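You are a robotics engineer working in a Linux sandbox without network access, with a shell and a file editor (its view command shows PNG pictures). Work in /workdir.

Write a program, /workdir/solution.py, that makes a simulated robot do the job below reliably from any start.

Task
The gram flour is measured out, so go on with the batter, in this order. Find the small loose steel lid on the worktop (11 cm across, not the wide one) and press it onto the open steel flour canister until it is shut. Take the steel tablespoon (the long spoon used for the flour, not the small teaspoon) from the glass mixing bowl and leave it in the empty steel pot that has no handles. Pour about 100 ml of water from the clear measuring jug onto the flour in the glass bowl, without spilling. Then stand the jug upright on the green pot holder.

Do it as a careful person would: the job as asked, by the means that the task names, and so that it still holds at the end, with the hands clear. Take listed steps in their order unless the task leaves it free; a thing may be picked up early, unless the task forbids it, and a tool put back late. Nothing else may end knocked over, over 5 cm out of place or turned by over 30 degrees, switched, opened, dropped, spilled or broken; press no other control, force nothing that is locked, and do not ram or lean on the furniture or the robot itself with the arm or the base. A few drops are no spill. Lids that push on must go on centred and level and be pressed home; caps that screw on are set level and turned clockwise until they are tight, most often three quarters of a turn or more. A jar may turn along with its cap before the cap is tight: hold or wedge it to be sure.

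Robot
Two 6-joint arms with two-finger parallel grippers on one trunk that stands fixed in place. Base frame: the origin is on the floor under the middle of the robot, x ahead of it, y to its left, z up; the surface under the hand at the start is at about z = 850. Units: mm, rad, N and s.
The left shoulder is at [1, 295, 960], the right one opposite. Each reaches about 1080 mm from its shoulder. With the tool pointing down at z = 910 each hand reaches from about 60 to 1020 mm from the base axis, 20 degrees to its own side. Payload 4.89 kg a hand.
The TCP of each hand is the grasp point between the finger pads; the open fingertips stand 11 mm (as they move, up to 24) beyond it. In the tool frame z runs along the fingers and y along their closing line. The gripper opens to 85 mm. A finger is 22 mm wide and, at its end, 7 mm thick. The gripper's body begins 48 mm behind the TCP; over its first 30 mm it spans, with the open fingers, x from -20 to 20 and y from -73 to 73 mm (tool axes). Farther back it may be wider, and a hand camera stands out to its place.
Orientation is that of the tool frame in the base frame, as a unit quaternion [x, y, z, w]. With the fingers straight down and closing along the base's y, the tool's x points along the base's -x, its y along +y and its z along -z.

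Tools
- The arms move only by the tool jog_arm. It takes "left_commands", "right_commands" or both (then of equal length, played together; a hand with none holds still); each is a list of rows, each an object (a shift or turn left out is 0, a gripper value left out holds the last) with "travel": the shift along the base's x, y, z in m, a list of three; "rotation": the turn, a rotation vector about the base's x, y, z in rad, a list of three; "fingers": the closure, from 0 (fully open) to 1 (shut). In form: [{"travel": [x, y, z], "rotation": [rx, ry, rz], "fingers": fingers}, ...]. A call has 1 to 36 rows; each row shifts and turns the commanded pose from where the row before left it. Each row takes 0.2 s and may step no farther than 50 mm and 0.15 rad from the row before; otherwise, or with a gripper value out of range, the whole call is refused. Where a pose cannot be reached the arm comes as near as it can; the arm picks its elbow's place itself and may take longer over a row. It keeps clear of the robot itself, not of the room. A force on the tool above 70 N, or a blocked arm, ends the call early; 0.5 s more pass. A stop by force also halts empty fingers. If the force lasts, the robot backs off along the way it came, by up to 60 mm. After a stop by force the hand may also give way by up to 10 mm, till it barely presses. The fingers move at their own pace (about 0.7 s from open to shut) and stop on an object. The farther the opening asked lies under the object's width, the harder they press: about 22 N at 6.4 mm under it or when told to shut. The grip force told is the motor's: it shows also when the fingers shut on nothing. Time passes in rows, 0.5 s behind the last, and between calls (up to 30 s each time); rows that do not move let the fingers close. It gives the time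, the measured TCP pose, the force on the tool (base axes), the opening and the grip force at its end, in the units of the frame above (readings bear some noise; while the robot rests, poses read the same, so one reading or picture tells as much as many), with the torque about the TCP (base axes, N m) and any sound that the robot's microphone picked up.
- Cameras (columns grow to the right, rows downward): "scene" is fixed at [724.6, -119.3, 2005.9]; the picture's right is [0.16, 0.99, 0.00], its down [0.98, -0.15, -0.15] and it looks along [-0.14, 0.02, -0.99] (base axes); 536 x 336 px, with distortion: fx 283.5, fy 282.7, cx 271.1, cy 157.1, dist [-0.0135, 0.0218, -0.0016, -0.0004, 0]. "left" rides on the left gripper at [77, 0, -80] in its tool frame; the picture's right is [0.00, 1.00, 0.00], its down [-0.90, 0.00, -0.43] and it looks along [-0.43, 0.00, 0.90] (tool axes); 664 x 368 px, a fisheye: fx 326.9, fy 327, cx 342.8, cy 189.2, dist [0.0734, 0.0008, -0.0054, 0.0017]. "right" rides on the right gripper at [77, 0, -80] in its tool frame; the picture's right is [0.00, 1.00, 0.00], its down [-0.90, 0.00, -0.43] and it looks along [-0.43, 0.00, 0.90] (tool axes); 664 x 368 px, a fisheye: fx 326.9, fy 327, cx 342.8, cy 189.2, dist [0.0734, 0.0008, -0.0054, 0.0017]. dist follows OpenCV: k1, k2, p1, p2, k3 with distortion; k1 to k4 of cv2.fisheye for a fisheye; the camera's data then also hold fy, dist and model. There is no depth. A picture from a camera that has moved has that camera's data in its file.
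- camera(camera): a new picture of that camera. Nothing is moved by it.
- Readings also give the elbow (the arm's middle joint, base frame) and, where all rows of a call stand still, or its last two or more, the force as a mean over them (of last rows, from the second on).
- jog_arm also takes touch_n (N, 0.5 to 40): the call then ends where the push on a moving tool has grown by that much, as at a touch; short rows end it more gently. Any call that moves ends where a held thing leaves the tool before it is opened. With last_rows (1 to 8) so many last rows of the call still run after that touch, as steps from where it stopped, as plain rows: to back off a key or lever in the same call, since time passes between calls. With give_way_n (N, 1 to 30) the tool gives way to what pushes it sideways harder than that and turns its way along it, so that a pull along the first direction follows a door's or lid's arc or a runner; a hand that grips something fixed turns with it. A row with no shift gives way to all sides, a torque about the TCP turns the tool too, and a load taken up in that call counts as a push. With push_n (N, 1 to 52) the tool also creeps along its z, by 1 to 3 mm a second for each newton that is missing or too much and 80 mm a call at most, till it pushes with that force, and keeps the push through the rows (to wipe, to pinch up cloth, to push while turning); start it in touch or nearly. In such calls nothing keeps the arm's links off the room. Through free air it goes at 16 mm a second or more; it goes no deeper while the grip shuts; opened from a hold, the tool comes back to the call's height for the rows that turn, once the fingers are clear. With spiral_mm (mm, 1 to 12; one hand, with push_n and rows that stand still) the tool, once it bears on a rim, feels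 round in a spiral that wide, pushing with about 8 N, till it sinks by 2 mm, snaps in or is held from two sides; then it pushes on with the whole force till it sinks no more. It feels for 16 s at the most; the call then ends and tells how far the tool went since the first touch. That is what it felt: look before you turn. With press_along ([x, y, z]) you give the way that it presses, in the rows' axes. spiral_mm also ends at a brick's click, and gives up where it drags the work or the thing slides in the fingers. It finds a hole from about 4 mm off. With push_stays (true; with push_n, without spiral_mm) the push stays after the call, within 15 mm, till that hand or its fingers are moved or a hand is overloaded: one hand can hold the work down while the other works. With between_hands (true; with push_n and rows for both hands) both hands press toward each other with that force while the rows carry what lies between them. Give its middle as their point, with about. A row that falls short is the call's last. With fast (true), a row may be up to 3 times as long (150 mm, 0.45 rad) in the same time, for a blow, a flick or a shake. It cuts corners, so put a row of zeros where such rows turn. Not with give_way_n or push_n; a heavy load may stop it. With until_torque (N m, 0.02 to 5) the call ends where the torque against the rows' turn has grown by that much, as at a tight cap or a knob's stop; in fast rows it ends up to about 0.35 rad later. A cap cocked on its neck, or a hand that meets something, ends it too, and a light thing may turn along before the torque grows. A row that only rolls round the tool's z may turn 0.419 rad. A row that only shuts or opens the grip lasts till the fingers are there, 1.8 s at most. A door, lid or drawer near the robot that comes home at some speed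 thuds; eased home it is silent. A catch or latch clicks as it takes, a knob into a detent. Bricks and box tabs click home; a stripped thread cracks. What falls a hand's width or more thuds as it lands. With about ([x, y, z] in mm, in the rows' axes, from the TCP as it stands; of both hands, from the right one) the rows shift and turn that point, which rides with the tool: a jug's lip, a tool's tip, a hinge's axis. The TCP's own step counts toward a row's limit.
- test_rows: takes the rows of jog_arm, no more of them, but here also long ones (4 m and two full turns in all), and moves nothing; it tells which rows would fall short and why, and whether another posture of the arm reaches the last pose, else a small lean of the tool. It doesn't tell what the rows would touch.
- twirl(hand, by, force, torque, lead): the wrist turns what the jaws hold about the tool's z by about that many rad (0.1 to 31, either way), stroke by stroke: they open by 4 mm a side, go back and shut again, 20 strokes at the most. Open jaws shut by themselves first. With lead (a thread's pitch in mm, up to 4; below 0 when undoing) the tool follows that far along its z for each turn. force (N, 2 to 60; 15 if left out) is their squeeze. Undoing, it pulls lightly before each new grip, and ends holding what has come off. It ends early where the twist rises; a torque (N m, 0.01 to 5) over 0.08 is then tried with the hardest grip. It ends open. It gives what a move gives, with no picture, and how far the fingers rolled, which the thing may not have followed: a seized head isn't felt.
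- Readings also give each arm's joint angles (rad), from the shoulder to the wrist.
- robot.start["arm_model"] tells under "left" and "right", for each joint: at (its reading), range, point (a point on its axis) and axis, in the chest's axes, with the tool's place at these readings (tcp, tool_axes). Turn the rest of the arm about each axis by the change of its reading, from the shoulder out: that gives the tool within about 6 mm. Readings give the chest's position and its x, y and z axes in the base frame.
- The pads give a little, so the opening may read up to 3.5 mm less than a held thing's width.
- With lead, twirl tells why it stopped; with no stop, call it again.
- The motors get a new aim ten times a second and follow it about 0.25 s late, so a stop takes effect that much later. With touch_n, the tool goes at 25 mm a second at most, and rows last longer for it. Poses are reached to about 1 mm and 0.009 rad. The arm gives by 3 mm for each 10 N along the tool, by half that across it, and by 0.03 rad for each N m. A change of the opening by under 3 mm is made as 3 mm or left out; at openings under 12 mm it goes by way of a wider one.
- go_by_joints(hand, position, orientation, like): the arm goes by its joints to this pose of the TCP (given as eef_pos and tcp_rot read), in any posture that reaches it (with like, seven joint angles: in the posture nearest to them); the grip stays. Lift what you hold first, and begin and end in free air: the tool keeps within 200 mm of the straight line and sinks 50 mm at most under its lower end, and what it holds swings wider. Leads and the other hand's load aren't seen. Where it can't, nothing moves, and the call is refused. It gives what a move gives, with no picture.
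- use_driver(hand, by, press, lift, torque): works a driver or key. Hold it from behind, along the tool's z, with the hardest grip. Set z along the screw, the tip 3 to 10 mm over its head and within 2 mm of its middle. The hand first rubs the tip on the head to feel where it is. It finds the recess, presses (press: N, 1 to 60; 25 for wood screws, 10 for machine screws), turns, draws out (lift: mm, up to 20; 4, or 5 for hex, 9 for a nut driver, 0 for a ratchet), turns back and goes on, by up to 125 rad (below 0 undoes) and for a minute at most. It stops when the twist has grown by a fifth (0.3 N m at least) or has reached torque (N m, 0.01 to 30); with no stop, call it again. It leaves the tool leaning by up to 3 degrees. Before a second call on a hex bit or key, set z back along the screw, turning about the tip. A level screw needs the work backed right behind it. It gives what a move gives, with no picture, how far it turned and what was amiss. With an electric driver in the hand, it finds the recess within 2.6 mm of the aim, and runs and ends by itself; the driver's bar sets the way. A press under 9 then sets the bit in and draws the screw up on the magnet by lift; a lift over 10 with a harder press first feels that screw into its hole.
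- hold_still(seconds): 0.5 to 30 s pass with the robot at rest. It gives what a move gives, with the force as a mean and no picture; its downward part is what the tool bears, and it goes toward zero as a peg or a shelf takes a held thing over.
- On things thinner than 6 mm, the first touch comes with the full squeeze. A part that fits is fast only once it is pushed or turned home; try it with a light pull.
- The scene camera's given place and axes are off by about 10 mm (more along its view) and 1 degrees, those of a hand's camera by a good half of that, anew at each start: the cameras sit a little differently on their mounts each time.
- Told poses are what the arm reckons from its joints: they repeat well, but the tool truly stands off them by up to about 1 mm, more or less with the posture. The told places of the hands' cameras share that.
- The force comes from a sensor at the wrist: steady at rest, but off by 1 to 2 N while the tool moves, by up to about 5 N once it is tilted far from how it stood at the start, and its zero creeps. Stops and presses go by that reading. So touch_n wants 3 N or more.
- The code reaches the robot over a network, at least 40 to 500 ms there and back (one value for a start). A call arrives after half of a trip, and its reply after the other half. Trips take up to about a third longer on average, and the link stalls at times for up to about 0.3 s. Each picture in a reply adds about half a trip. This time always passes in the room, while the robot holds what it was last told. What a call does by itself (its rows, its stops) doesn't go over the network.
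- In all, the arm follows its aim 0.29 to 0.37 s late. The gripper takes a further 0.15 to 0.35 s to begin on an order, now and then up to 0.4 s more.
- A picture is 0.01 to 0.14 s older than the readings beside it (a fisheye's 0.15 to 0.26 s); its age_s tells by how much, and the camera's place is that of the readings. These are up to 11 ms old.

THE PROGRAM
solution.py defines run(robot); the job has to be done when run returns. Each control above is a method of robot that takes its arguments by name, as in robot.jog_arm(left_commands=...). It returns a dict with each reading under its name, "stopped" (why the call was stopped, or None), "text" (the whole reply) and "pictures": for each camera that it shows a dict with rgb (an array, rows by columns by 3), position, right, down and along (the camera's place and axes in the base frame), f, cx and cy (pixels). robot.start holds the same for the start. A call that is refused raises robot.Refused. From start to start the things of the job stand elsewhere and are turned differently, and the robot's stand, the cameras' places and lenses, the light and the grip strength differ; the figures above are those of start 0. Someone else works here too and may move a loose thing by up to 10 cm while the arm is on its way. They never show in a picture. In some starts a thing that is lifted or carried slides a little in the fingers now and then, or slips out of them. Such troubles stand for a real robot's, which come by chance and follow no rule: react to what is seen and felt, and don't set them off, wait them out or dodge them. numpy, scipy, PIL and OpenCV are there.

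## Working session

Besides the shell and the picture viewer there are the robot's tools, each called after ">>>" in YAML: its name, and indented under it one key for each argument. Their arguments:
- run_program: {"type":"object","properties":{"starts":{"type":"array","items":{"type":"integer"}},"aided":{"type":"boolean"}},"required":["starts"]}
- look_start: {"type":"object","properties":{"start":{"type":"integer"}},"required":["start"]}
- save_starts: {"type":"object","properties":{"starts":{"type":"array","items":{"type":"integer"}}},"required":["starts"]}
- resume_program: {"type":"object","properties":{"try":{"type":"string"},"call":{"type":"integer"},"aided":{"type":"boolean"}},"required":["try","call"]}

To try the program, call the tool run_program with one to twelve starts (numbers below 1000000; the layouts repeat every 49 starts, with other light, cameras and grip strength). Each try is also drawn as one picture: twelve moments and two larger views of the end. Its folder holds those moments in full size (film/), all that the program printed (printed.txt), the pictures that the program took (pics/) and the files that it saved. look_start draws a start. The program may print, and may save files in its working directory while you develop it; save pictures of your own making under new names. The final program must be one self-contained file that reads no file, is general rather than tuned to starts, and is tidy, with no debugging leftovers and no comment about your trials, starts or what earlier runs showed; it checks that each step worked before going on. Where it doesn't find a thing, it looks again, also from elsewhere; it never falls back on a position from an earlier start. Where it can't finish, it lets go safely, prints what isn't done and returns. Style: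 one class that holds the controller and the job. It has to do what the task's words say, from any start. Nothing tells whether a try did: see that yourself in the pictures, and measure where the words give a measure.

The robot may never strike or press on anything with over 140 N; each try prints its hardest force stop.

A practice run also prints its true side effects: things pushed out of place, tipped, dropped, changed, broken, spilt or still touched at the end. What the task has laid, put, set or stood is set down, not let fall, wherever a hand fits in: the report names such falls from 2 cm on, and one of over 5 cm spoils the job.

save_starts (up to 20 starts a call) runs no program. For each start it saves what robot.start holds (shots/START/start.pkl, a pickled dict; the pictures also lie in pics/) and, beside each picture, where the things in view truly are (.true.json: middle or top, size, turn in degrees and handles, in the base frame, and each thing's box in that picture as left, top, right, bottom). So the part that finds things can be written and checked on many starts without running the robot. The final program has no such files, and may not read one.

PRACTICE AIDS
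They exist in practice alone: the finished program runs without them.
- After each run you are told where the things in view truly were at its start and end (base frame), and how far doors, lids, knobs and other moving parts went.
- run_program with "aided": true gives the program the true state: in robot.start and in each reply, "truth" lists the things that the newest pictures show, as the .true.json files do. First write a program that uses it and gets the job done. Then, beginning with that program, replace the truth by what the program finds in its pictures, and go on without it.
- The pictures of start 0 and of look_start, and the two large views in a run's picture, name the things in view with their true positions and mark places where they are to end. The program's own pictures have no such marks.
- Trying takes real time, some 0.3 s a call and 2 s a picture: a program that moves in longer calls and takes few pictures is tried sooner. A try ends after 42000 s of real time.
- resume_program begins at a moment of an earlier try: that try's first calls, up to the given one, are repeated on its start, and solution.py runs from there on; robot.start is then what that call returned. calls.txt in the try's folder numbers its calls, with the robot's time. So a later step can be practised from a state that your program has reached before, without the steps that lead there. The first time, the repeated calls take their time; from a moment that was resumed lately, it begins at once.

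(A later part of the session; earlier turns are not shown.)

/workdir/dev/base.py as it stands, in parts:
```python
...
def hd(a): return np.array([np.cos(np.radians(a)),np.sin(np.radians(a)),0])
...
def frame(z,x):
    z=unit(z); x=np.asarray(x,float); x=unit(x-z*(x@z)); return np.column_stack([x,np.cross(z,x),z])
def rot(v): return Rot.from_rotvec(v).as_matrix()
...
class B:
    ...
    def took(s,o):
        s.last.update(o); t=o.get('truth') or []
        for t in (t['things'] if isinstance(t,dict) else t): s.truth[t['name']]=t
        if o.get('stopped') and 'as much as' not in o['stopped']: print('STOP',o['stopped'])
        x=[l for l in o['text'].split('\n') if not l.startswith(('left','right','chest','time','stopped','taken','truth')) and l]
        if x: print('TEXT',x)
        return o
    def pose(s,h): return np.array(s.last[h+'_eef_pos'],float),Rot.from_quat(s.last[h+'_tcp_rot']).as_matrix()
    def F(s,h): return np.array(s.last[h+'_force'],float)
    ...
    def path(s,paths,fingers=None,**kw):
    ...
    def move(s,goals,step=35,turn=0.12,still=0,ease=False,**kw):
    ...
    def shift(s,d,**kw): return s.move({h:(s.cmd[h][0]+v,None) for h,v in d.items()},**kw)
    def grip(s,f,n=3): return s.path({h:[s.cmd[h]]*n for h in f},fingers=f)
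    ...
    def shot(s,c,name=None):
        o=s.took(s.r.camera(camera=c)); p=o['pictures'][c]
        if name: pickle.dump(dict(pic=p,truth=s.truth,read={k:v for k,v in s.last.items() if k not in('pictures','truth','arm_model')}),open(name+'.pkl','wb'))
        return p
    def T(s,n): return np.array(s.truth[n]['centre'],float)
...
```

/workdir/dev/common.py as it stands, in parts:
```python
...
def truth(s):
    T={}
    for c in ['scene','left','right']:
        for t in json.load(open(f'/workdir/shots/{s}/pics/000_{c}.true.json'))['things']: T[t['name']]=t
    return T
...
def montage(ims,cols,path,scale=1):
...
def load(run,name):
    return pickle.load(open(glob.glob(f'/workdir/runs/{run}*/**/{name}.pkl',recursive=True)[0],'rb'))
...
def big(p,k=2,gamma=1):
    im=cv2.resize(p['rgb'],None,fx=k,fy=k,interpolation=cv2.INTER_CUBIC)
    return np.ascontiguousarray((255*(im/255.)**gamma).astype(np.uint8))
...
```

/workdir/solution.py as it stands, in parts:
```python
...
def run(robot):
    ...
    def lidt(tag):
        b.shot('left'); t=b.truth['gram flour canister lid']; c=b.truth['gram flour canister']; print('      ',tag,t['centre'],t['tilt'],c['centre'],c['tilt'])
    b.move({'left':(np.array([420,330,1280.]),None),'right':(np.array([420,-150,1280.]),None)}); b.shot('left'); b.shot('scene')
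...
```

```bash
cd /workdir; for r in runs/016*; do echo $r; cut -c1-200 $r/printed.txt | head -42; done
```

```text
runs/016_start10
   pushed z 849.6 849.0 F a0.0 t0.0 z0.0  cop a0 t0 sq 0.4 57.1 t 15.6
        [483.0, 304.0, 859.0] 0 [498.0, 166.0, 912.0] 0
  rel 61.94225726285041 0.9416821028678675
   grip z 851.0 848.7 F a0.9 t1.4 z1.3  cop a105 t-78 sq 12.6 57.6 t 20.0
        [484.0, 305.0, 860.0] 1 [498.0, 166.0, 912.0] 0
  rel 60.828074478338316 0.7452216165175427 sep 130.11024006764578
   lifted z 857.8 857.9 F a-0.2 t-0.5 z-2.6  cop a-52 t88 sq 12.6 57.6 t 23.4
        [484.0, 304.0, 868.0] 0 [498.0, 166.0, 912.0] 0
off 0 0 [ 4.  2. 80.] 4
   above z 977.8 986.7 F a0.0 t0.0 z0.0  cop a0 t0 sq 13.0 58.0 t 32.3
   hook z 970.6 979.9 F a0.5 t-1.4 z1.1  cop a-84 t229 sq 12.7 58.0 t 35.1
   pulled z 970.6 979.8 F a-1.7 t-1.9 z0.5  cop a114 t248 sq 14.6 58.0 t 38.2
        [497.0, 164.0, 985.0] 4 [496.0, 164.0, 913.0] 0
   level z 971.6 970.6 F a-1.9 t-0.8 z1.6  cop a172 t93 sq 15.5 58.0 t 41.2
   down z 966.1 964.0 F a-0.3 t-0.5 z2.1  cop a11 t24 sq 12.9 58.0 t 43.9
        [496.0, 163.0, 975.0] 1 [496.0, 163.0, 912.0] 0
off 2 0 [ 2.  0. 80.] 4
   above z 978.6 987.0 F a0.0 t0.0 z0.0  cop a0 t0 sq 13.4 58.0 t 50.6
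   hook z 971.0 979.5 F a-0.1 t-0.5 z0.6  cop a-41 t94 sq 13.4 58.0 t 53.4
   pulled z 971.3 980.2 F a-1.3 t-0.1 z-0.4  cop a-14 t-68 sq 15.3 58.0 t 56.5
        [493.0, 160.0, 985.0] 4 [493.0, 160.0, 913.0] 0
   level z 972.7 971.1 F a-1.5 t-1.9 z0.1  cop a110 t223 sq 14.8 58.0 t 59.5
   down z 966.2 964.8 F a-0.9 t-0.7 z1.3  cop a27 t-26 sq 14.9 58.0 t 62.2
        [492.0, 158.0, 976.0] 1 [492.0, 159.0, 912.0] 0
off 0 2 [ 5.  0. 80.] 4
   above z 977.5 986.8 F a0.0 t0.0 z0.0  cop a0 t0 sq 12.6 58.0 t 68.9
   hook z 970.1 980.6 F a-1.4 t-1.7 z1.4  cop a136 t202 sq 15.4 58.8 t 72.3
   pulled z 970.5 980.9 F a-1.6 t-1.6 z1.1  cop a98 t178 sq 15.0 56.4 t 75.4
        [493.0, 155.0, 985.0] 5 [490.0, 156.0, 912.0] 0
   level z 972.1 972.1 F a-0.9 t-0.7 z1.0  cop a232 t21 sq 16.3 54.4 t 78.4
   down z 965.5 966.0 F a-0.6 t-1.3 z3.4  cop a82 t-23 sq 15.8 54.4 t 81.1
        [491.0, 154.0, 977.0] 9 [490.0, 155.0, 912.0] 0
off -2 0 [ 6.  1. 82.] 9
   above z 977.9 986.9 F a0.0 t0.0 z0.0  cop a0 t0 sq 15.0 54.4 t 87.8
   hook z 970.8 980.3 F a-0.6 t1.3 z0.4  cop a171 t51 sq 16.0 54.4 t 90.6
   pulled z 970.9 979.5 F a-1.1 t1.0 z0.0  cop a184 t-187 sq 15.9 54.4 t 93.7
        [490.0, 153.0, 987.0] 7 [490.0, 155.0, 912.0] 0
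   level z 971.7 970.7 F a-0.9 t0.3 z1.2  cop a70 t-11 sq 16.2 54.4 t 96.7
STOP stopped in row 9 (left hand): the held thing left the tool; the commanded pose is now the measured one
   down z 965.3 964.5 F a-0.6 t0.3 z1.4  cop a101 t-74 sq 13.0 58.0 t 100.7
        [489.0, 151.0, 979.0] 11 [488.0, 155.0, 912.0] 0
off 0 -2 [ 4.  2. 84.] 9
runs/016_start3
   pushed z 849.9 850.0 F a0.0 t0.0 z0.0  cop a0 t0 sq 0.5 57.1 t 14.0
        [493.0, 304.0, 859.0] 0 [419.0, 155.0, 912.0] 0
  rel 60.79934640057525 -0.6924429672237131
   grip z 849.8 850.2 F a0.9 t0.2 z1.3  cop a-71 t-22 sq 11.5 58.5 t 18.5
        [494.0, 304.0, 859.0] 0 [419.0, 155.0, 912.0] 0
  rel 60.49312861792614 0.17717227504691316 sep 130.2144604661278
   lifted z 857.9 857.9 F a0.1 t-0.5 z-0.8  cop a72 t78 sq 10.5 58.5 t 21.9
        [494.0, 304.0, 867.0] 0 [419.0, 155.0, 912.0] 0
off 0 0 [-4.  4. 79.] 4
   above z 977.4 986.9 F a0.0 t0.0 z0.0  cop a0 t0 sq 11.2 58.0 t 31.6
   hook z 970.5 979.8 F a0.1 t-0.0 z0.6  cop a13 t-7 sq 11.3 58.0 t 34.4
   pulled z 970.9 979.9 F a-1.3 t0.8 z0.0  cop a124 t-1 sq 12.3 58.0 t 37.5
        [418.0, 152.0, 985.0] 4 [420.0, 152.0, 913.0] 0
   level z 971.6 970.7 F a-0.9 t-0.4 z-0.7  cop a158 t-70 sq 14.1 55.3 t 40.4
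   down z 966.4 965.9 F a2.3 t-0.6 z4.2  cop a35 t5 sq 12.8 54.7 t 43.1
        [421.0, 151.0, 975.0] 2 [421.0, 151.0, 912.0] 0
off 2 0 [-3.  2. 80.] 4
   above z 978.1 986.8 F a0.0 t0.0 z0.0  cop a0 t0 sq 11.4 58.0 t 49.7
   hook z 970.9 979.9 F a0.6 t-0.1 z-0.2  cop a-55 t48 sq 11.6 58.0 t 52.5
   pulled z 969.9 979.6 F a-1.2 t0.3 z-0.1  cop a163 t-20 sq 13.5 58.0 t 55.5
        [421.0, 147.0, 985.0] 5 [422.0, 147.0, 912.0] 0
   level z 972.1 971.0 F a-0.7 t-0.9 z-0.8  cop a281 t129 sq 14.4 58.0 t 58.5
   down z 966.7 967.4 F a-2.1 t-2.7 z10.6  cop a34 t-10 sq 15.6 58.5 t 61.9
        [422.0, 146.0, 981.0] 5 [422.0, 147.0, 912.0] 0
off 0 2 [-3.  5. 62.] 4
   above z 977.4 987.3 F a0.0 t0.0 z0.0  cop a0 t0 sq 12.2 57.6 t 68.6
   hook z 970.1 979.9 F a-0.3 t0.2 z-0.6  cop a14 t-30 sq 13.3 57.6 t 71.3
   pulled z 970.5 980.6 F a-0.5 t1.1 z-0.9  cop a121 t-198 sq 13.3 57.6 t 74.4
        [423.0, 146.0, 989.0] 3 [424.0, 140.0, 920.0] 6
   level z 971.0 971.6 F a-0.8 t0.2 z0.9  cop a316 t-124 sq 14.3 57.6 t 77.4
   down z 966.5 967.2 F a-0.0 t-0.1 z9.2  cop a31 t-33 sq 13.9 58.0 t 80.1
        [424.0, 144.0, 981.0] 5 [425.0, 145.0, 912.0] 0
off -2 0 [-5.  5. 61.] 4
   above z 977.7 986.7 F a0.0 t0.0 z0.0  cop a0 t0 sq 13.8 57.6 t 86.7
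   hook z 971.5 980.9 F a0.0 t-0.6 z2.6  cop a-23 t27 sq 13.6 58.0 t 89.4
   pulled z 971.3 980.1 F a-1.1 t-0.3 z2.1  cop a83 t10 sq 15.0 58.0 t 92.5
        [422.0, 144.0, 990.0] 4 [421.0, 141.0, 912.0] 0
   level z 973.4 972.2 F a-0.9 t-0.2 z4.1  cop a95 t-20 sq 14.8 58.5 t 95.5
   down z 968.7 969.4 F a0.4 t-0.8 z17.4  cop a21 t-10 sq 15.6 55.6 t 98.2
        [425.0, 143.0, 983.0] 3 [421.0, 141.0, 912.0] 0
off 0 -2 [-5.  3. 84.] 5
   above z 977.5 987.1 F a0.0 t0.0 z0.0  cop a0 t0 sq 16.9 55.3 t 105.3
```

```bash
cd /workdir; cat > dev/e8.py <<'E'
def run(robot):
    b=B(robot); LID,CAN='gram flour canister lid','gram flour canister'
    def lidt():
        b.shot('left'); t=b.truth[LID]; c=b.truth[CAN]; d=b.T(LID)-b.T(CAN); return '[a%.0f t%.0f z%d t%d|c%d]'%(d@A,d@Tn,t['centre'][2]-9,t['tilt'],c['tilt'])
    b.move({'left':(np.array([420,330,1280.]),None),'right':(np.array([420,-150,1280.]),None)}); b.shot('left'); b.shot('scene')
    v=b.T(CAN)-b.T(LID); rng=np.random.default_rng(int(abs(v[0]*7+v[1])))
    psi=-145 if np.degrees(np.arctan2(v[1],v[0]))>-90 else -60
    O={'right':hd(psi),'left':hd(psi+180)}; A=O['right']; Tn=hd(psi+90); be=np.radians(10)
    R={h:frame(-Z*np.cos(be)-O[h]*np.sin(be),O[h]) for h in O}
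    H={'left':20.0*np.cos(be)+1.9+1.8,'right':24.2*np.cos(be)+1.9+1.8}
    Fz=lambda:(b.F('left')+b.F('right'))[2]
    b.grip({'left':0.33,'right':1})
    home=b.T(LID)*[1,1,0]
    b.move({h:(home+O[h]*90+Z*1100,R[h]) for h in O})
    D={'left':60.2,'right':71}
    def hands(c,t,h):
        Q=rot(-Tn*np.radians(t)); return c+Q@rel[h],Q@R[h]
    def play(L):
        o=b.path({h:[(lambda p,R:(p+bias[h],R))(*hands(c,t,h)) for c,t in L] for h in O}); now[:]=L[-1]
        if o['stopped']: now[0]=b.pose('left')[0]-hands(0*now[0],now[1],'left')[0]
        return o['stopped']
    def carry(c,t,step=1,still=0):
        for _ in range(3):
            n=int(max(1,np.ceil(np.linalg.norm(c-now[0])/step),abs(t-now[1])*1.2/step)); u=np.r_[np.arange(1,n+1)/n,np.ones(still)]
            if not play([(now[0]+(c-now[0])*k,now[1]+(t-now[1])*k) for k in u]): return
    def trim():
        e={h:hands(*now,h)[0]-b.pose(h)[0] for h in O}
        for h in O: bias[h]+=e[h]-A*((e[h]-e['left'])@A)
        carry(*now,still=3)
    for k,mode in enumerate(MODES):
        b.shot('left'); c=b.T(LID)*[1,1,0]
        b.move({h:(c+O[h]*(D[h]+(8 if h=='left' else 14))+Z*(862+H[h]),R[h]) for h in O})
        b.move({h:(c+O[h]*(D[h]+(8 if h=='left' else 14))+Z*(850+H[h]),R[h]) for h in O},step=4)
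        b.shift({'left':A*14},step=3,still=2); b.shift({'right':-A*12},step=2,touch_n=4)
        b.shift({h:-O[h]*3.6 for h in O},step=1,still=3)
        sep=(b.pose('right')[0]-b.pose('left')[0])@A
        rel={'left':-A*60.5+Z*H['left'],'right':A*(sep-60.5)+Z*H['right']}
        now=[b.pose('left')[0]*[1,1,0]+A*60.5+Z*850,0.]
        bias={h:b.cmd[h][0]-now[0]-rel[h] for h in O}
        carry(now[0]+Z*140,0,15)
        da,dt=rng.normal(0,1.0,2); b.shot('left')
        goal=b.T(CAN)*[1,1,0]+Z*975+A*da+Tn*dt; log=[]
        def rep(tag): log.append('%s F%.1f'%(tag,Fz()-F0)+lidt())
        if mode[0]=='h':
            beta=3; lift=52*np.tan(np.radians(beta))
            carry(goal-A*3.5+Z*15,0,15); carry(goal-A*3.5+Z*6,beta,2,3); trim(); F0=Fz(); rep('up')
            carry(goal-A*3.5,beta,1); carry(goal+A*2,beta,0.8,3); rep('pull')
            u=np.arange(1,17)/16; wig=1.5 if mode=='hw' else 0
            play([(goal+A*(2+1.5*x)-Z*(lift+1.5)*x+Tn*wig*np.sin(x*4*np.pi),beta*max(0,1-1.5*x)) for x in np.r_[u,1,1,1]]); rep('lev')
            carry(goal+A*3.2-Z*9,0,1,3); rep('down')
        else:
            carry(goal+Z*15,0,15); carry(goal+Z*4,0,2,3); trim(); F0=Fz(); rep('up')
            carry(goal+Z*0.5,0,1)
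            u=np.arange(1,33)/32; r=2.2*np.minimum(1,np.minimum(u*4,(1-u)*6)); a=2*np.pi*4*u
            L=[(goal+A*r*np.cos(a)+Tn*r*np.sin(a)+Z*(0.5-5*u),0) for r,a,u in zip(r,a,u)]; play(L+L[-1:]*3); rep('spi')
            carry(goal-Z*9,0,1,3); rep('down')
        print(mode,'%.1f %.1f sq%.0f'%(da,dt,b.F('left')@O['left']),*log,'OK' if b.T(LID)[2]<=977 else 'FAIL')
        carry(now[0]+Z*25,0,4); carry(home-A*6+Z*1000,0,18); carry(home-A*6+Z*858,0,18); carry(home-A*6+Z*850.5,0,2)
        b.move({h:(b.pose(h)[0]+O[h]*8,R[h]) for h in O},step=3); b.shift({h:Z*12 for h in O})
MODES=['h','s','hw']*3
E
cat dev/base.py dev/e8.py > solution.py
```

```text
(no output)
```

>>> run_program:
  starts: [3,10,4]
  aided: true

```text
start 3: the program ran to its end; ended at 387 s after 225 calls; force stops 0; side effects: none; picture: runs/017_start3/film.png
truly, at the start (base frame, mm): gram flour canister middle [419.0, 155.0, 912.0], turned 129.0 degrees; steel tablespoon middle [918.0, -117.0, 905.0], turned -152.0 degrees; small steel pot middle [441.0, -63.0, 894.0], turned -150.0 degrees; measuring jug middle [860.0, -293.0, 922.0], turned 84.0 degrees; glass mixing bowl middle [952.0, -81.0, 890.0], turned -90.0 degrees; pot holder middle [429.0, -364.0, 856.0], turned 48.0 degrees; gram flour canister lid middle [490.0, 310.0, 859.0], turned -90.0 degrees; ladle middle [650.0, -50.0, 894.0], turned -86.0 degrees; spice box lid middle [695.0, 360.0, 857.0], turned -90.0 degrees; teaspoon middle [500.0, 500.0, 857.0], turned -90.0 degrees; chopped onion bowl middle [750.0, 150.0, 868.0], turned -90.0 degrees
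truly, at the end (base frame, mm): gram flour canister middle [410.0, 141.0, 912.0], turned 123.0 degrees; steel tablespoon middle [918.0, -117.0, 905.0], turned -152.0 degrees; small steel pot middle [441.0, -63.0, 894.0], turned -150.0 degrees; measuring jug middle [860.0, -293.0, 922.0], turned 84.0 degrees; glass mixing bowl middle [952.0, -81.0, 890.0], turned -90.0 degrees; pot holder middle [429.0, -364.0, 856.0], turned 48.0 degrees; gram flour canister lid middle [486.0, 315.0, 859.0], turned -82.0 degrees; teaspoon middle [500.0, 500.0, 857.0], turned -90.0 degrees; spice box lid middle [695.0, 360.0, 857.0], turned -90.0 degrees; top brown cabinet drawer middle [622.0, 450.0, 728.0], slid to 0.0 (shut 0.0, open 575.0); chopped onion bowl middle [750.0, 150.0, 868.0], turned -90.0 degrees; chopped green chilli bowl middle [745.0, 55.0, 868.0], turned -90.0 degrees; cumin seed cup middle [853.0, 374.0, 868.0], turned -90.0 degrees; kitchen scale middle [715.0, 610.0, 859.0], turned -87.0 degrees; coriander powder cup middle [872.0, 313.0, 868.0], turned -90.0 degrees; chopped coriander bowl middle [755.0, -40.0, 868.0], turned -90.0 degrees
truly, parts that move: kitchen scale tare button slides from 0 (shut) to 2 (open) mm: -0 at the start, -0 to -0 on the way, -0 at the end; top brown cabinet drawer slides from 0 (shut) to 575 (open) mm: 0 at the start, 0 to 0 on the way, 0 at the end
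h -0.8 0.6 sq12 up F0.0[a-5 t-2 z981 t2|c0] pull F-0.6[a-1 t-0 z975 t2|c0] lev F-0.2[a0 t-1 z972 t6|c0] down F10.7[a0 t-1 z971 t8|c0] FAIL
s -0.6 -1.5 sq11 up F0.0[a-1 t-2 z980 t0|c0] spi F3.5[a3 t-1 z973 t5|c0] down F7.3[a2 t-2 z972 t9|c0] FAIL
hw -0.6 0.4 sq-1 up F0.0[a-98 t143 z850 t0|c0] pull F-0.5[a-98 t143 z850 t0|c0] lev F-0.6[a-98 t143 z850 t0|c0] down F-0.5[a-98 t143 z850 t0|c0] OK
h 0.3 -0.5 sq-0 up F0.0[a-82 t144 z850 t0|c0] pull F-1.2[a-82 t144 z850 t0|c0] lev F0.0[a-82 t144 z850 t0|c0] down F0.3[a-82 t144 z850 t0|c0] OK
short right 5.1 [0.642, 0.333, 0.0, 1.573, 1.929, 1.398, -1.452]
short left 5.0 [0.152, -0.339, 0.0, 2.274, 2.044, 1.442, -0.881]
s -1.5 -1.2 sq0 up F0.0[a-71 t144 z850 t0|c0] spi F-0.1[a-71 t144 z850 t0|c0] down F0.6[a-71 t144 z850 t0|c0] OK
hw -0.5 -0.3 sq13 up F0.0[a-5 t-1 z981 t2|c0] pull F0.0[a-1 t-0 z975 t2|c0] lev F-0.6[a0 t0 z971 t0|c0] down F0.1[a0 t0 z965 t0|c0] OK
STOP stopped in row 4 (left hand): the held thing left the tool; the commanded pose is now the measured one
h -0.6 -1.1 sq11 up F0.0[a-5 t-3 z981 t4|c0] pull F0.6[a-0 t-2 z976 t3|c0] lev F0.6[a1 t-2 z973 t5|c0] down F0.0[a1 t-3 z969 t9|c0] FAIL
s -0.0 -1.6 sq13 up F0.0[a-1 t-1 z980 t0|c0] spi F0.1[a1 t-0 z970 t1|c0] down F0.7[a1 t0 z965 t1|c0] OK
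STOP stopped in row 4 (left hand): the held thing left the tool; the commanded pose is now the measured one
STOP stopped in row 5 (left hand): the held thing left the tool; the commanded pose is now the measured one
hw 0.4 -1.9 sq15 up F0.0[a-3 t-2 z980 t5|c0] pull F-0.3[a1 t-0 z975 t3|c0] lev F-0.4[a0 t0 z970 t1|c0] down F-0.3[a0 t0 z966 t0|c0] OK

start 10: the program ran to its end; ended at 375 s after 224 calls; force stops 0; side effects: none; picture: runs/017_start10/film.png
truly, at the start (base frame, mm): gram flour canister middle [498.0, 166.0, 912.0], turned -96.0 degrees; steel tablespoon middle [918.0, -117.0, 905.0], turned -152.0 degrees; small steel pot middle [493.0, -42.0, 894.0], turned 5.0 degrees; measuring jug middle [750.0, -306.0, 922.0], turned 162.0 degrees; glass mixing bowl middle [952.0, -81.0, 890.0], turned -90.0 degrees; pot holder middle [455.0, -289.0, 856.0], turned 27.0 degrees; ladle middle [650.0, -50.0, 894.0], turned -86.0 degrees; steel kadai pan middle [795.0, -590.0, 1036.0], turned -65.0 degrees; big burner knob middle [606.0, -590.0, 906.0], turned to 0.0 degrees (shut 0.0, open 170.0); gram flour canister lid middle [490.0, 310.0, 859.0], turned -90.0 degrees; big burner pan support middle [795.0, -590.0, 964.0], turned -90.0 degrees; skimmer middle [981.0, -470.0, 1237.0], turned -175.0 degrees; chopped coriander bowl middle [755.0, -40.0, 868.0], turned -90.0 degrees
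truly, at the end (base frame, mm): gram flour canister middle [493.0, 156.0, 912.0], turned -95.0 degrees; steel tablespoon middle [918.0, -117.0, 905.0], turned -152.0 degrees; small steel pot middle [493.0, -42.0, 894.0], turned 5.0 degrees; measuring jug middle [750.0, -306.0, 922.0], turned 162.0 degrees; glass mixing bowl middle [952.0, -81.0, 890.0], turned -90.0 degrees; pot holder middle [455.0, -289.0, 856.0], turned 27.0 degrees; gram flour canister lid middle [495.0, 312.0, 859.0], turned -88.0 degrees; teaspoon middle [500.0, 500.0, 857.0], turned -90.0 degrees; spice box lid middle [695.0, 360.0, 857.0], turned -90.0 degrees; kitchen scale tare button middle [632.0, 550.0, 869.0], slid to -0.0 (shut 0.0, open 2.0); chopped onion bowl middle [750.0, 150.0, 868.0], turned -90.0 degrees; cumin seed cup middle [853.0, 374.0, 868.0], turned -90.0 degrees; kitchen scale middle [715.0, 610.0, 859.0], turned -87.0 degrees; coriander powder cup middle [872.0, 313.0, 868.0], turned -90.0 degrees; mustard seed cup middle [896.0, 420.0, 868.0], turned -90.0 degrees; chopped green chilli bowl middle [745.0, 55.0, 868.0], turned -90.0 degrees
truly, parts that move: big burner knob turns from 0 (shut) to 170 (open) degrees: 0 at the start, 0 to 0 on the way, 0 at the end; kitchen scale tare button slides from 0 (shut) to 2 (open) mm: -0 at the start, -0 to -0 on the way, -0 at the end; top brown cabinet drawer slides from 0 (shut) to 575 (open) mm: 0 at the start, 0 to 0 on the way, 0 at the end
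h -0.7 -0.5 sq11 up F0.0[a-4 t1 z983 t3|c0] pull F0.0[a-1 t1 z977 t3|c0] lev F1.3[a0 t0 z972 t0|c0] down F1.2[a1 t-1 z967 t0|c0] OK
s -1.1 0.4 sq10 up F0.0[a-0 t1 z981 t0|c0] spi F-1.4[a0 t0 z971 t1|c0] down F-1.5[a0 t0 z967 t1|c0] OK
short right 4.7 [0.764, 0.365, 0.0, 1.518, 2.005, 1.588, 0.15]
hw -0.4 0.9 sq1 up F0.0[a-74 t-124 z850 t0|c0] pull F1.2[a-74 t-124 z850 t0|c0] lev F0.8[a-74 t-124 z850 t0|c0] down F1.4[a-74 t-124 z850 t0|c0] OK
h 1.0 -0.5 sq12 up F0.0[a-3 t-0 z983 t1|c0] pull F-0.1[a2 t-0 z977 t1|c0] lev F10.3[a4 t-1 z974 t3|c0] down F6.8[a5 t-1 z974 t6|c0] FAIL
STOP stopped in row 4 (left hand): the held thing left the tool; the commanded pose is now the measured one
s 1.5 -1.1 sq10 up F0.0[a2 t-1 z979 t1|c0] spi F-0.2[a0 t-1 z970 t3|c0] down F2.6[a0 t0 z967 t3|c0] OK
hw -1.5 -1.0 sq10 up F0.0[a-5 t-2 z983 t4|c0] pull F-0.4[a-1 t-1 z977 t3|c0] lev F0.9[a0 t0 z972 t0|c0] down F0.2[a0 t0 z967 t0|c0] OK
h -0.6 0.6 sq-0 up F0.0[a-80 t-125 z850 t0|c0] pull F0.2[a-80 t-125 z850 t0|c0] lev F-0.3[a-80 t-125 z850 t0|c0] down F0.5[a-80 t-125 z850 t0|c0] OK
short right 4.6 [0.768, 0.325, 0.0, 1.625, 2.121, 1.6, 0.15]
s 2.0 -0.5 sq-0 up F0.0[a-69 t-125 z850 t0|c0] spi F1.3[a-69 t-125 z850 t0|c0] down F0.7[a-69 t-125 z850 t0|c0] OK
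hw 0.6 0.6 sq9 up F0.0[a-2 t0 z983 t2|c0] pull F0.9[a3 t2 z977 t1|c0] lev F7.9[a4 t-1 z974 t2|c0] down F3.4[a4 t-0 z973 t6|c0] FAIL

start 4: the program ran to its end; ended at 404 s after 224 calls; force stops 0; side effects: none; picture: runs/017_start4/film.png
truly, at the start (base frame, mm): gram flour canister middle [398.0, 152.0, 912.0], turned -25.0 degrees; steel tablespoon middle [918.0, -117.0, 905.0], turned -152.0 degrees; small steel pot middle [401.0, -96.0, 894.0], turned 10.0 degrees; measuring jug middle [914.0, -294.0, 922.0], turned 161.0 degrees; glass mixing bowl middle [952.0, -81.0, 890.0], turned -90.0 degrees; pot holder middle [470.0, -343.0, 856.0], turned 78.0 degrees; ladle middle [650.0, -50.0, 894.0], turned -86.0 degrees; gram flour canister lid middle [490.0, 310.0, 859.0], turned -90.0 degrees; chopped onion bowl middle [750.0, 150.0, 868.0], turned -90.0 degrees; chopped green chilli bowl middle [745.0, 55.0, 868.0], turned -90.0 degrees; spice box lid middle [695.0, 360.0, 857.0], turned -90.0 degrees; chopped coriander bowl middle [755.0, -40.0, 868.0], turned -90.0 degrees
truly, at the end (base frame, mm): gram flour canister middle [401.0, 144.0, 912.0], turned -21.0 degrees; steel tablespoon middle [918.0, -117.0, 905.0], turned -152.0 degrees; small steel pot middle [401.0, -96.0, 894.0], turned 10.0 degrees; measuring jug middle [914.0, -294.0, 922.0], turned 161.0 degrees; glass mixing bowl middle [952.0, -81.0, 890.0], turned -90.0 degrees; pot holder middle [470.0, -343.0, 856.0], turned 78.0 degrees; gram flour canister lid middle [486.0, 316.0, 859.0], turned -89.0 degrees; teaspoon middle [500.0, 500.0, 857.0], turned -90.0 degrees; spice box lid middle [695.0, 360.0, 857.0], turned -90.0 degrees; top brown cabinet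 drawer middle [622.0, 450.0, 728.0], slid to 0.0 (shut 0.0, open 575.0); chopped onion bowl middle [750.0, 150.0, 868.0], turned -90.0 degrees; kitchen scale tare button middle [632.0, 550.0, 869.0], slid to -0.0 (shut 0.0, open 2.0); chopped green chilli bowl middle [745.0, 55.0, 868.0], turned -90.0 degrees; cumin seed cup middle [853.0, 374.0, 868.0], turned -90.0 degrees; kitchen scale middle [715.0, 610.0, 859.0], turned -87.0 degrees; second brown cabinet drawer middle [622.0, 450.0, 584.0], slid to 0.0 (shut 0.0, open 575.0)
truly, parts that move: kitchen scale tare button slides from 0 (shut) to 2 (open) mm: -0 at the start, -0 to -0 on the way, -0 at the end; top brown cabinet drawer slides from 0 (shut) to 575 (open) mm: 0 at the start, 0 to 0 on the way, 0 at the end; second brown cabinet drawer slides from 0 (shut) to 575 (open) mm: 0 at the start, 0 to 0 on the way, 0 at the end
h -0.6 -1.1 sq13 up F0.0[a-5 t-1 z981 t3|c0] pull F0.2[a-1 t-1 z975 t3|c0] lev F0.4[a1 t-0 z971 t1|c0] down F0.2[a0 t0 z966 t1|c0] OK
STOP stopped in row 4 (left hand): the held thing left the tool; the commanded pose is now the measured one
s 0.8 0.3 sq12 up F0.0[a1 t1 z979 t0|c0] spi F-0.6[a1 t-0 z969 t0|c0] down F-0.1[a0 t0 z965 t0|c0] OK
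STOP stopped in row 4 (left hand): the held thing left the tool; the commanded pose is now the measured one
hw -1.5 -0.1 sq13 up F0.0[a-6 t-0 z982 t3|c0] pull F-0.5[a0 t0 z975 t3|c0] lev F-0.8[a1 t-0 z971 t1|c0] down F0.4[a1 t1 z966 t0|c0] OK
STOP stopped in row 4 (left hand): the held thing left the tool; the commanded pose is now the measured one
h -0.1 0.5 sq12 up F0.0[a-4 t0 z981 t3|c0] pull F0.1[a1 t-0 z975 t3|c0] lev F-0.1[a1 t-0 z971 t0|c0] down F-0.1[a0 t0 z965 t0|c0] OK
STOP stopped in row 4 (left hand): the held thing left the tool; the commanded pose is now the measured one
s -1.7 0.9 sq13 up F0.0[a-2 t1 z980 t0|c0] spi F0.1[a1 t-0 z969 t1|c0] down F0.4[a1 t-0 z965 t1|c0] OK
STOP stopped in row 4 (left hand): the held thing left the tool; the commanded pose is now the measured one
hw -0.6 0.0 sq13 up F0.0[a-4 t0 z981 t3|c0] pull F-0.1[a1 t1 z975 t3|c0] lev F0.1[a1 t0 z970 t0|c0] down F0.1[a1 t0 z966 t0|c0] OK
STOP stopped in row 4 (left hand): the held thing left the tool; the commanded pose is now the measured one
h -0.2 -0.6 sq12 up F0.0[a-4 t0 z981 t3|c0] pull F0.0[a1 t-0 z975 t2|c0] lev F-0.7[a1 t-0 z971 t1|c0] down F-0.5[a0 t0 z966 t0|c0] OK
STOP stopped in row 5 (left hand): the held thing left the tool; the commanded pose is now the measured one
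s 0.7 0.1 sq10 up F0.0[a0 t0 z979 t1|c0] spi F-0.7[a0 t0 z969 t0|c0] down F0.4[a0 t0 z965 t0|c0] OK
STOP stopped in row 4 (left hand): the held thing left the tool; the commanded pose is now the measured one
hw -1.2 0.2 sq11 up F0.0[a-6 t-0 z981 t3|c0] pull F-0.5[a0 t0 z975 t3|c0] lev F-0.2[a1 t1 z971 t0|c0] down F0.3[a0 t0 z966 t0|c0] OK
STOP stopped in row 4 (left hand): the held thing left the tool; the commanded pose is now the measured one
```

```bash
cd /workdir
python3 - <<'E'
s=open('dev/e8.py').read()
a=s.index("    for k,mode in enumerate(MODES)")
s=s[:a]+'''    def sync(g,**kw):
        b.move(g,still=1,**kw)
        for h in g: b.cmd[h]=b.pose(h)
        b.move(g,still=1)
    for k,mode in enumerate(MODES):
        vv=mode=='VV'; D={'left':60.5,'right':60.5 if vv else 70.5}; H['right']=H['left'] if vv else 24.2*np.cos(be)+3.7
        b.grip({'right':0.33 if vv else 1})
        b.shot('left'); c=b.T(LID)*[1,1,0]
        sync({h:(c+O[h]*(D[h]+(8 if h=='left' else 14))+Z*(862+H[h]),R[h]) for h in O})
        b.move({h:(c+O[h]*(D[h]+(8 if h=='left' else 14))+Z*(850+H[h]),R[h]) for h in O},step=4)
        b.shift({'left':A*14},step=3,still=2); b.shot('left','flat%d'%k); S0=b.F('left')@O['left']
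        now=[b.pose('left')[0]*[1,1,0]+A*60.5+Z*850,0.]
        rel={h:O[h]*D[h]+Z*H[h] for h in O}; bias={h:np.zeros(3) for h in O}
        b.move({'right':(now[0]+rel['right']+A*1.5,None)},step=2,still=1)
        for h in O: bias[h]=b.cmd[h][0]-now[0]-rel[h]
        def squeeze(f):
            for _ in range(4):
                e=f-(b.F('left')@O['left']-S0)
                if abs(e)<1.5: break
                for h in O: bias[h]-=O[h]*np.clip(e/4,-1.5,1.5)
                carry(*now,still=2)
        squeeze(6); carry(now[0]+Z*8,0,2,1); squeeze(12); trim()
        sep=(b.pose('right')[0]-b.pose('left')[0])@A
        carry(now[0]+Z*132,0,15)
        da,dt=rng.normal(0,1.0,2); b.shot('left')
        goal=b.T(CAN)*[1,1,0]+Z*975+A*da+Tn*dt; log=[]
        def rep(tag): log.append('%s F%.0f'%(tag,Fz()-F0)+lidt()); b.shot('left','%s%d'%(tag,k))
        beta=4.5; lift=52*np.tan(np.radians(beta))
        carry(goal-A*4+Z*15,0,15); carry(goal-A*4+Z*8,beta,2,3); trim(); F0=Fz(); rep('up')
        carry(goal-A*4,beta,1); carry(goal+A*2.5,beta,0.8,3); rep('pull')
        u=np.arange(1,21)/20
        play([(goal+A*(2.5+1.0*x)-Z*(lift+1.0)*min(1,x*1.0)+Tn*1.5*np.sin(x*4*np.pi),beta*max(0,1-1.2*x)) for x in np.r_[u,1,1,1]])
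        carry(goal+A*3.0-Z*9,0,1,3); rep('down')
        print(mode,'%.1f %.1f sep%.1f sq%.0f'%(da,dt,sep,b.F('left')@O['left']-S0),*log,'OK' if 970<b.T(LID)[2]<=977 else 'FAIL')
        carry(now[0]+Z*25,0,4); carry(home-A*6+Z*1000,0,18); carry(home-A*6+Z*858,0,18); carry(home-A*6+Z*850.5,0,2)
        g={h:(b.pose(h)[0]+O[h]*8,R[h]) for h in O}
        if b.move(g,step=3)['stopped']: b.move(g,step=3)
        b.shift({h:Z*12 for h in O})
MODES=['VC','VV']*4
'''
open('dev/e9.py','w').write(s)
s=open('dev/base.py').read()
s=s.replace("'as much as' not in o['stopped']:","'as much as' not in o['stopped'] and 'left the' not in o['stopped']:")
open('dev/base.py','w').write(s)
E
cat dev/base.py dev/e9.py > solution.py
```

```text
(no output)
```

>>> run_program:
  starts: [3,10,13]
  aided: true

```text
start 3: the program ran to its end; ended at 419 s after 283 calls; force stops 0; side effects: none; picture: runs/018_start3/film.png
truly, at the start (base frame, mm): gram flour canister middle [419.0, 155.0, 912.0], turned 129.0 degrees; steel tablespoon middle [918.0, -117.0, 905.0], turned -152.0 degrees; small steel pot middle [441.0, -63.0, 894.0], turned -150.0 degrees; measuring jug middle [860.0, -293.0, 922.0], turned 84.0 degrees; glass mixing bowl middle [952.0, -81.0, 890.0], turned -90.0 degrees; pot holder middle [429.0, -364.0, 856.0], turned 48.0 degrees; gram flour canister lid middle [490.0, 310.0, 859.0], turned -90.0 degrees; ladle middle [650.0, -50.0, 894.0], turned -86.0 degrees; spice box lid middle [695.0, 360.0, 857.0], turned -90.0 degrees; teaspoon middle [500.0, 500.0, 857.0], turned -90.0 degrees; chopped onion bowl middle [750.0, 150.0, 868.0], turned -90.0 degrees
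truly, at the end (base frame, mm): gram flour canister middle [424.0, 136.0, 912.0], turned 131.0 degrees; steel tablespoon middle [918.0, -117.0, 905.0], turned -152.0 degrees; small steel pot middle [441.0, -63.0, 894.0], turned -150.0 degrees; measuring jug middle [860.0, -293.0, 922.0], turned 84.0 degrees; glass mixing bowl middle [952.0, -81.0, 890.0], turned -90.0 degrees; pot holder middle [429.0, -364.0, 856.0], turned 48.0 degrees; gram flour canister lid middle [486.0, 315.0, 859.0], turned -95.0 degrees; teaspoon middle [500.0, 500.0, 857.0], turned -90.0 degrees; spice box lid middle [695.0, 360.0, 857.0], turned -90.0 degrees; chopped onion bowl middle [750.0, 150.0, 868.0], turned -90.0 degrees; chopped green chilli bowl middle [745.0, 55.0, 868.0], turned -90.0 degrees; cumin seed cup middle [853.0, 374.0, 868.0], turned -90.0 degrees; kitchen scale middle [715.0, 610.0, 859.0], turned -87.0 degrees; coriander powder cup middle [872.0, 313.0, 868.0], turned -90.0 degrees; chopped coriander bowl middle [755.0, -40.0, 868.0], turned -90.0 degrees; ladle middle [650.0, -50.0, 894.0], turned -86.0 degrees
truly, parts that move: kitchen scale tare button slides from 0 (shut) to 2 (open) mm: -0 at the start, -0 to -0 on the way, -0 at the end; top brown cabinet drawer slides from 0 (shut) to 575 (open) mm: 0 at the start, 0 to 0 on the way, 0 at the end
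VC -0.8 0.6 sep129.8 sq16 up F0[a-6 t-2 z983 t4|c0] pull F-0[a-1 t-2 z976 t4|c0] down F4[a0 t0 z968 t2|c0] OK
VV -0.6 -1.5 sep122.4 sq11 up F0[a-5 t-1 z982 t6|c0] pull F-1[a0 t0 z974 t5|c0] down F-0[a-1 t0 z965 t2|c0] OK
VC -0.6 0.4 sep130.6 sq12 up F0[a-5 t-1 z983 t4|c0] pull F0[a0 t0 z975 t4|c0] down F-0[a0 t0 z965 t1|c0] OK
VV 0.3 -0.5 sep122.3 sq10 up F0[a-4 t0 z983 t5|c0] pull F0[a0 t0 z975 t5|c0] down F1[a0 t0 z966 t0|c0] OK
VC -1.5 -1.2 sep130.5 sq14 up F0[a-5 t-1 z983 t4|c0] pull F-1[a-1 t-1 z975 t5|c0] down F-0[a0 t0 z965 t0|c0] OK
VV -0.5 -0.3 sep122.1 sq13 up F0[a-5 t-2 z982 t4|c0] pull F0[a1 t-0 z975 t4|c0] down F-0[a0 t0 z965 t0|c0] OK
VC -0.6 -1.1 sep130.4 sq11 up F0[a-5 t-1 z983 t5|c0] pull F0[a-1 t-1 z975 t4|c0] down F-0[a0 t0 z965 t1|c0] OK
VV -0.0 -1.6 sep122.5 sq11 up F0[a-5 t-2 z983 t4|c0] pull F-0[a-1 t-1 z976 t4|c0] down F0[a1 t-0 z967 t0|c0] OK

start 10: the program ran to its end; ended at 423 s after 288 calls; force stops 0; side effects: none; picture: runs/018_start10/film.png
truly, at the start (base frame, mm): gram flour canister middle [498.0, 166.0, 912.0], turned -96.0 degrees; steel tablespoon middle [918.0, -117.0, 905.0], turned -152.0 degrees; small steel pot middle [493.0, -42.0, 894.0], turned 5.0 degrees; measuring jug middle [750.0, -306.0, 922.0], turned 162.0 degrees; glass mixing bowl middle [952.0, -81.0, 890.0], turned -90.0 degrees; pot holder middle [455.0, -289.0, 856.0], turned 27.0 degrees; ladle middle [650.0, -50.0, 894.0], turned -86.0 degrees; steel kadai pan middle [795.0, -590.0, 1036.0], turned -65.0 degrees; big burner knob middle [606.0, -590.0, 906.0], turned to 0.0 degrees (shut 0.0, open 170.0); gram flour canister lid middle [490.0, 310.0, 859.0], turned -90.0 degrees; big burner pan support middle [795.0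, -590.0, 964.0], turned -90.0 degrees; skimmer middle [981.0, -470.0, 1237.0], turned -175.0 degrees; chopped coriander bowl middle [755.0, -40.0, 868.0], turned -90.0 degrees
truly, at the end (base frame, mm): gram flour canister middle [475.0, 149.0, 912.0], turned -88.0 degrees; steel tablespoon middle [918.0, -117.0, 905.0], turned -152.0 degrees; small steel pot middle [493.0, -42.0, 894.0], turned 5.0 degrees; measuring jug middle [750.0, -306.0, 922.0], turned 162.0 degrees; glass mixing bowl middle [952.0, -81.0, 890.0], turned -90.0 degrees; pot holder middle [455.0, -289.0, 856.0], turned 27.0 degrees; gram flour canister lid middle [495.0, 313.0, 859.0], turned -89.0 degrees; teaspoon middle [500.0, 500.0, 857.0], turned -90.0 degrees; spice box lid middle [695.0, 360.0, 857.0], turned -90.0 degrees; kitchen scale tare button middle [632.0, 550.0, 869.0], slid to -0.0 (shut 0.0, open 2.0); chopped onion bowl middle [750.0, 150.0, 868.0], turned -90.0 degrees; cumin seed cup middle [853.0, 374.0, 868.0], turned -90.0 degrees; kitchen scale middle [715.0, 610.0, 859.0], turned -87.0 degrees; coriander powder cup middle [872.0, 313.0, 868.0], turned -90.0 degrees; mustard seed cup middle [896.0, 420.0, 868.0], turned -90.0 degrees; chopped green chilli bowl middle [745.0, 55.0, 868.0], turned -90.0 degrees
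truly, parts that move: big burner knob turns from 0 (shut) to 170 (open) degrees: 0 at the start, 0 to 0 on the way, 0 at the end; kitchen scale tare button slides from 0 (shut) to 2 (open) mm: -0 at the start, -0 to -0 on the way, -0 at the end; top brown cabinet drawer slides from 0 (shut) to 575 (open) mm: 0 at the start, 0 to 0 on the way, 0 at the end
VC -0.7 -0.5 sep130.6 sq11 up F0[a-5 t-0 z983 t4|c0] pull F-2[a0 t0 z975 t4|c0] down F-0[a0 t0 z965 t1|c0] OK
VV -1.1 0.4 sep122.1 sq14 up F0[a-6 t0 z983 t5|c0] pull F-0[a0 t0 z975 t4|c0] down F0[a-0 t1 z966 t1|c0] OK
VC -0.4 0.9 sep130.5 sq13 up F0[a-5 t2 z983 t4|c0] pull F0[a0 t0 z976 t4|c0] down F1[a0 t0 z966 t1|c0] OK
VV 1.0 -0.5 sep122.3 sq11 up F0[a-3 t-0 z983 t5|c0] pull F0[a0 t0 z975 t4|c0] down F1[a0 t0 z966 t0|c0] OK
VC 1.5 -1.1 sep130.8 sq11 up F0[a-2 t-1 z983 t4|c0] pull F1[a1 t-1 z974 t4|c0] down F1[a0 t0 z965 t1|c0] OK
VV -1.5 -1.0 sep122.2 sq12 up F0[a-6 t-1 z983 t5|c0] pull F1[a1 t-1 z975 t5|c0] down F2[a0 t0 z966 t1|c0] OK
VC -0.6 0.6 sep131.0 sq11 up F0[a-4 t1 z983 t5|c0] pull F0[a0 t0 z975 t5|c0] down F1[a0 t0 z965 t0|c0] OK
VV 2.0 -0.5 sep122.0 sq16 up F0[a-3 t-0 z983 t4|c0] pull F0[a0 t0 z975 t3|c0] down F2[a-1 t-1 z966 t1|c0] OK

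start 13: the program ran to its end; ended at 495 s after 290 calls; force stops 0; side effects: none; picture: runs/018_start13/film.png
truly, at the start (base frame, mm): gram flour canister middle [459.0, 168.0, 912.0], turned 14.0 degrees; steel tablespoon middle [868.0, -117.0, 905.0], turned -152.0 degrees; small steel pot middle [366.0, -34.0, 894.0], turned -114.0 degrees; measuring jug middle [872.0, -268.0, 922.0], turned -4.0 degrees; glass mixing bowl middle [902.0, -81.0, 890.0], turned -90.0 degrees; pot holder middle [399.0, -308.0, 856.0], turned 112.0 degrees; gram flour canister lid middle [440.0, 310.0, 859.0], turned -90.0 degrees; spice box lid middle [645.0, 360.0, 857.0], turned -90.0 degrees; chopped onion bowl middle [700.0, 150.0, 868.0], turned -90.0 degrees; teaspoon middle [450.0, 500.0, 857.0], turned -90.0 degrees; chopped green chilli bowl middle [695.0, 55.0, 868.0], turned -90.0 degrees; ladle middle [600.0, -50.0, 894.0], turned -86.0 degrees
truly, at the end (base frame, mm): gram flour canister middle [443.0, 154.0, 912.0], turned 24.0 degrees; steel tablespoon middle [868.0, -117.0, 905.0], turned -152.0 degrees; small steel pot middle [366.0, -34.0, 894.0], turned -114.0 degrees; measuring jug middle [872.0, -268.0, 922.0], turned -4.0 degrees; glass mixing bowl middle [902.0, -81.0, 890.0], turned -90.0 degrees; pot holder middle [399.0, -308.0, 856.0], turned 112.0 degrees; gram flour canister lid middle [445.0, 314.0, 859.0], turned -89.0 degrees; teaspoon middle [450.0, 500.0, 857.0], turned -90.0 degrees; spice box lid middle [645.0, 360.0, 857.0], turned -90.0 degrees; chopped onion bowl middle [700.0, 150.0, 868.0], turned -90.0 degrees; cumin seed cup middle [803.0, 374.0, 868.0], turned -90.0 degrees; kitchen scale middle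 [665.0, 610.0, 859.0], turned -87.0 degrees; coriander powder cup middle [822.0, 313.0, 868.0], turned -90.0 degrees; mustard seed cup middle [846.0, 420.0, 868.0], turned -90.0 degrees; chopped green chilli bowl middle [695.0, 55.0, 868.0], turned -90.0 degrees; salt cup middle [865.0, 360.0, 868.0], turned -90.0 degrees
truly, parts that move: kitchen scale tare button slides from 0 (shut) to 2 (open) mm: -0 at the start, -0 to -0 on the way, -0 at the end
VC -0.8 0.2 sep130.3 sq11 up F0[a-5 t1 z983 t4|c0] pull F-1[a-1 t1 z975 t4|c0] down F-1[a0 t0 z965 t1|c0] OK
VV -1.7 0.7 sep122.0 sq11 up F0[a-6 t0 z983 t4|c0] pull F-1[a-1 t1 z975 t4|c0] down F-0[a0 t0 z966 t1|c0] OK
VC 1.1 -0.5 sep130.0 sq10 up F0[a-3 t-1 z983 t5|c0] pull F1[a-1 t-1 z975 t4|c0] down F1[a0 t0 z966 t1|c0] OK
VV 0.4 0.3 sep121.6 sq12 up F0[a-4 t1 z983 t4|c0] pull F-0[a0 t0 z974 t4|c0] down F0[a0 t0 z965 t0|c0] OK
VC -0.4 -0.9 sep129.9 sq12 up F0[a-4 t-1 z983 t4|c0] pull F-1[a0 t0 z975 t4|c0] down F0[a0 t0 z965 t1|c0] OK
VV -2.0 1.4 sep121.6 sq13 up F0[a-6 t2 z982 t5|c0] pull F-1[a-1 t1 z975 t4|c0] down F-0[a1 t1 z965 t0|c0] OK
VC -0.0 2.5 sep130.4 sq10 up F0[a-5 t2 z983 t5|c0] pull F-0[a-0 t1 z976 t4|c0] down F0[a0 t0 z966 t1|c0] OK
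VV 0.8 0.3 sep121.9 sq11 up F0[a-4 t0 z983 t4|c0] pull F-0[a1 t0 z975 t4|c0] down F0[a0 t0 z966 t0|c0] OK
```

```bash
cd /workdir
cat > /tmp/v.py <<'E'
import sys; sys.path.insert(0,'dev')
from common import *
ims=[big(load(r,n)['pic'],1,0.8) for r in ('018_start3','018_start10') for n in ('flat1','up1','down1')]
montage([ims[i] for i in (0,3,1,4,2,5)],2,'viz/a.png')
E
python3 /tmp/v.py; ls runs/004_start3 runs/005_start3 | tr '\n' ' '
```

```text
runs/004_start3: calls.txt film film.png l0.pkl l1.pkl l2.pkl l3.pkl l4.pkl pics printed.txt r0.pkl r1.pkl r2.pkl r3.pkl r4.pkl r5.pkl r6.pkl solution.py  runs/005_start3: calls.txt film film.png l0.pkl l1.pkl l2.pkl l3.pkl l4.pkl l5.pkl pics printed.txt r0.pkl r1.pkl r2.pkl r4.pkl solution.py 
```

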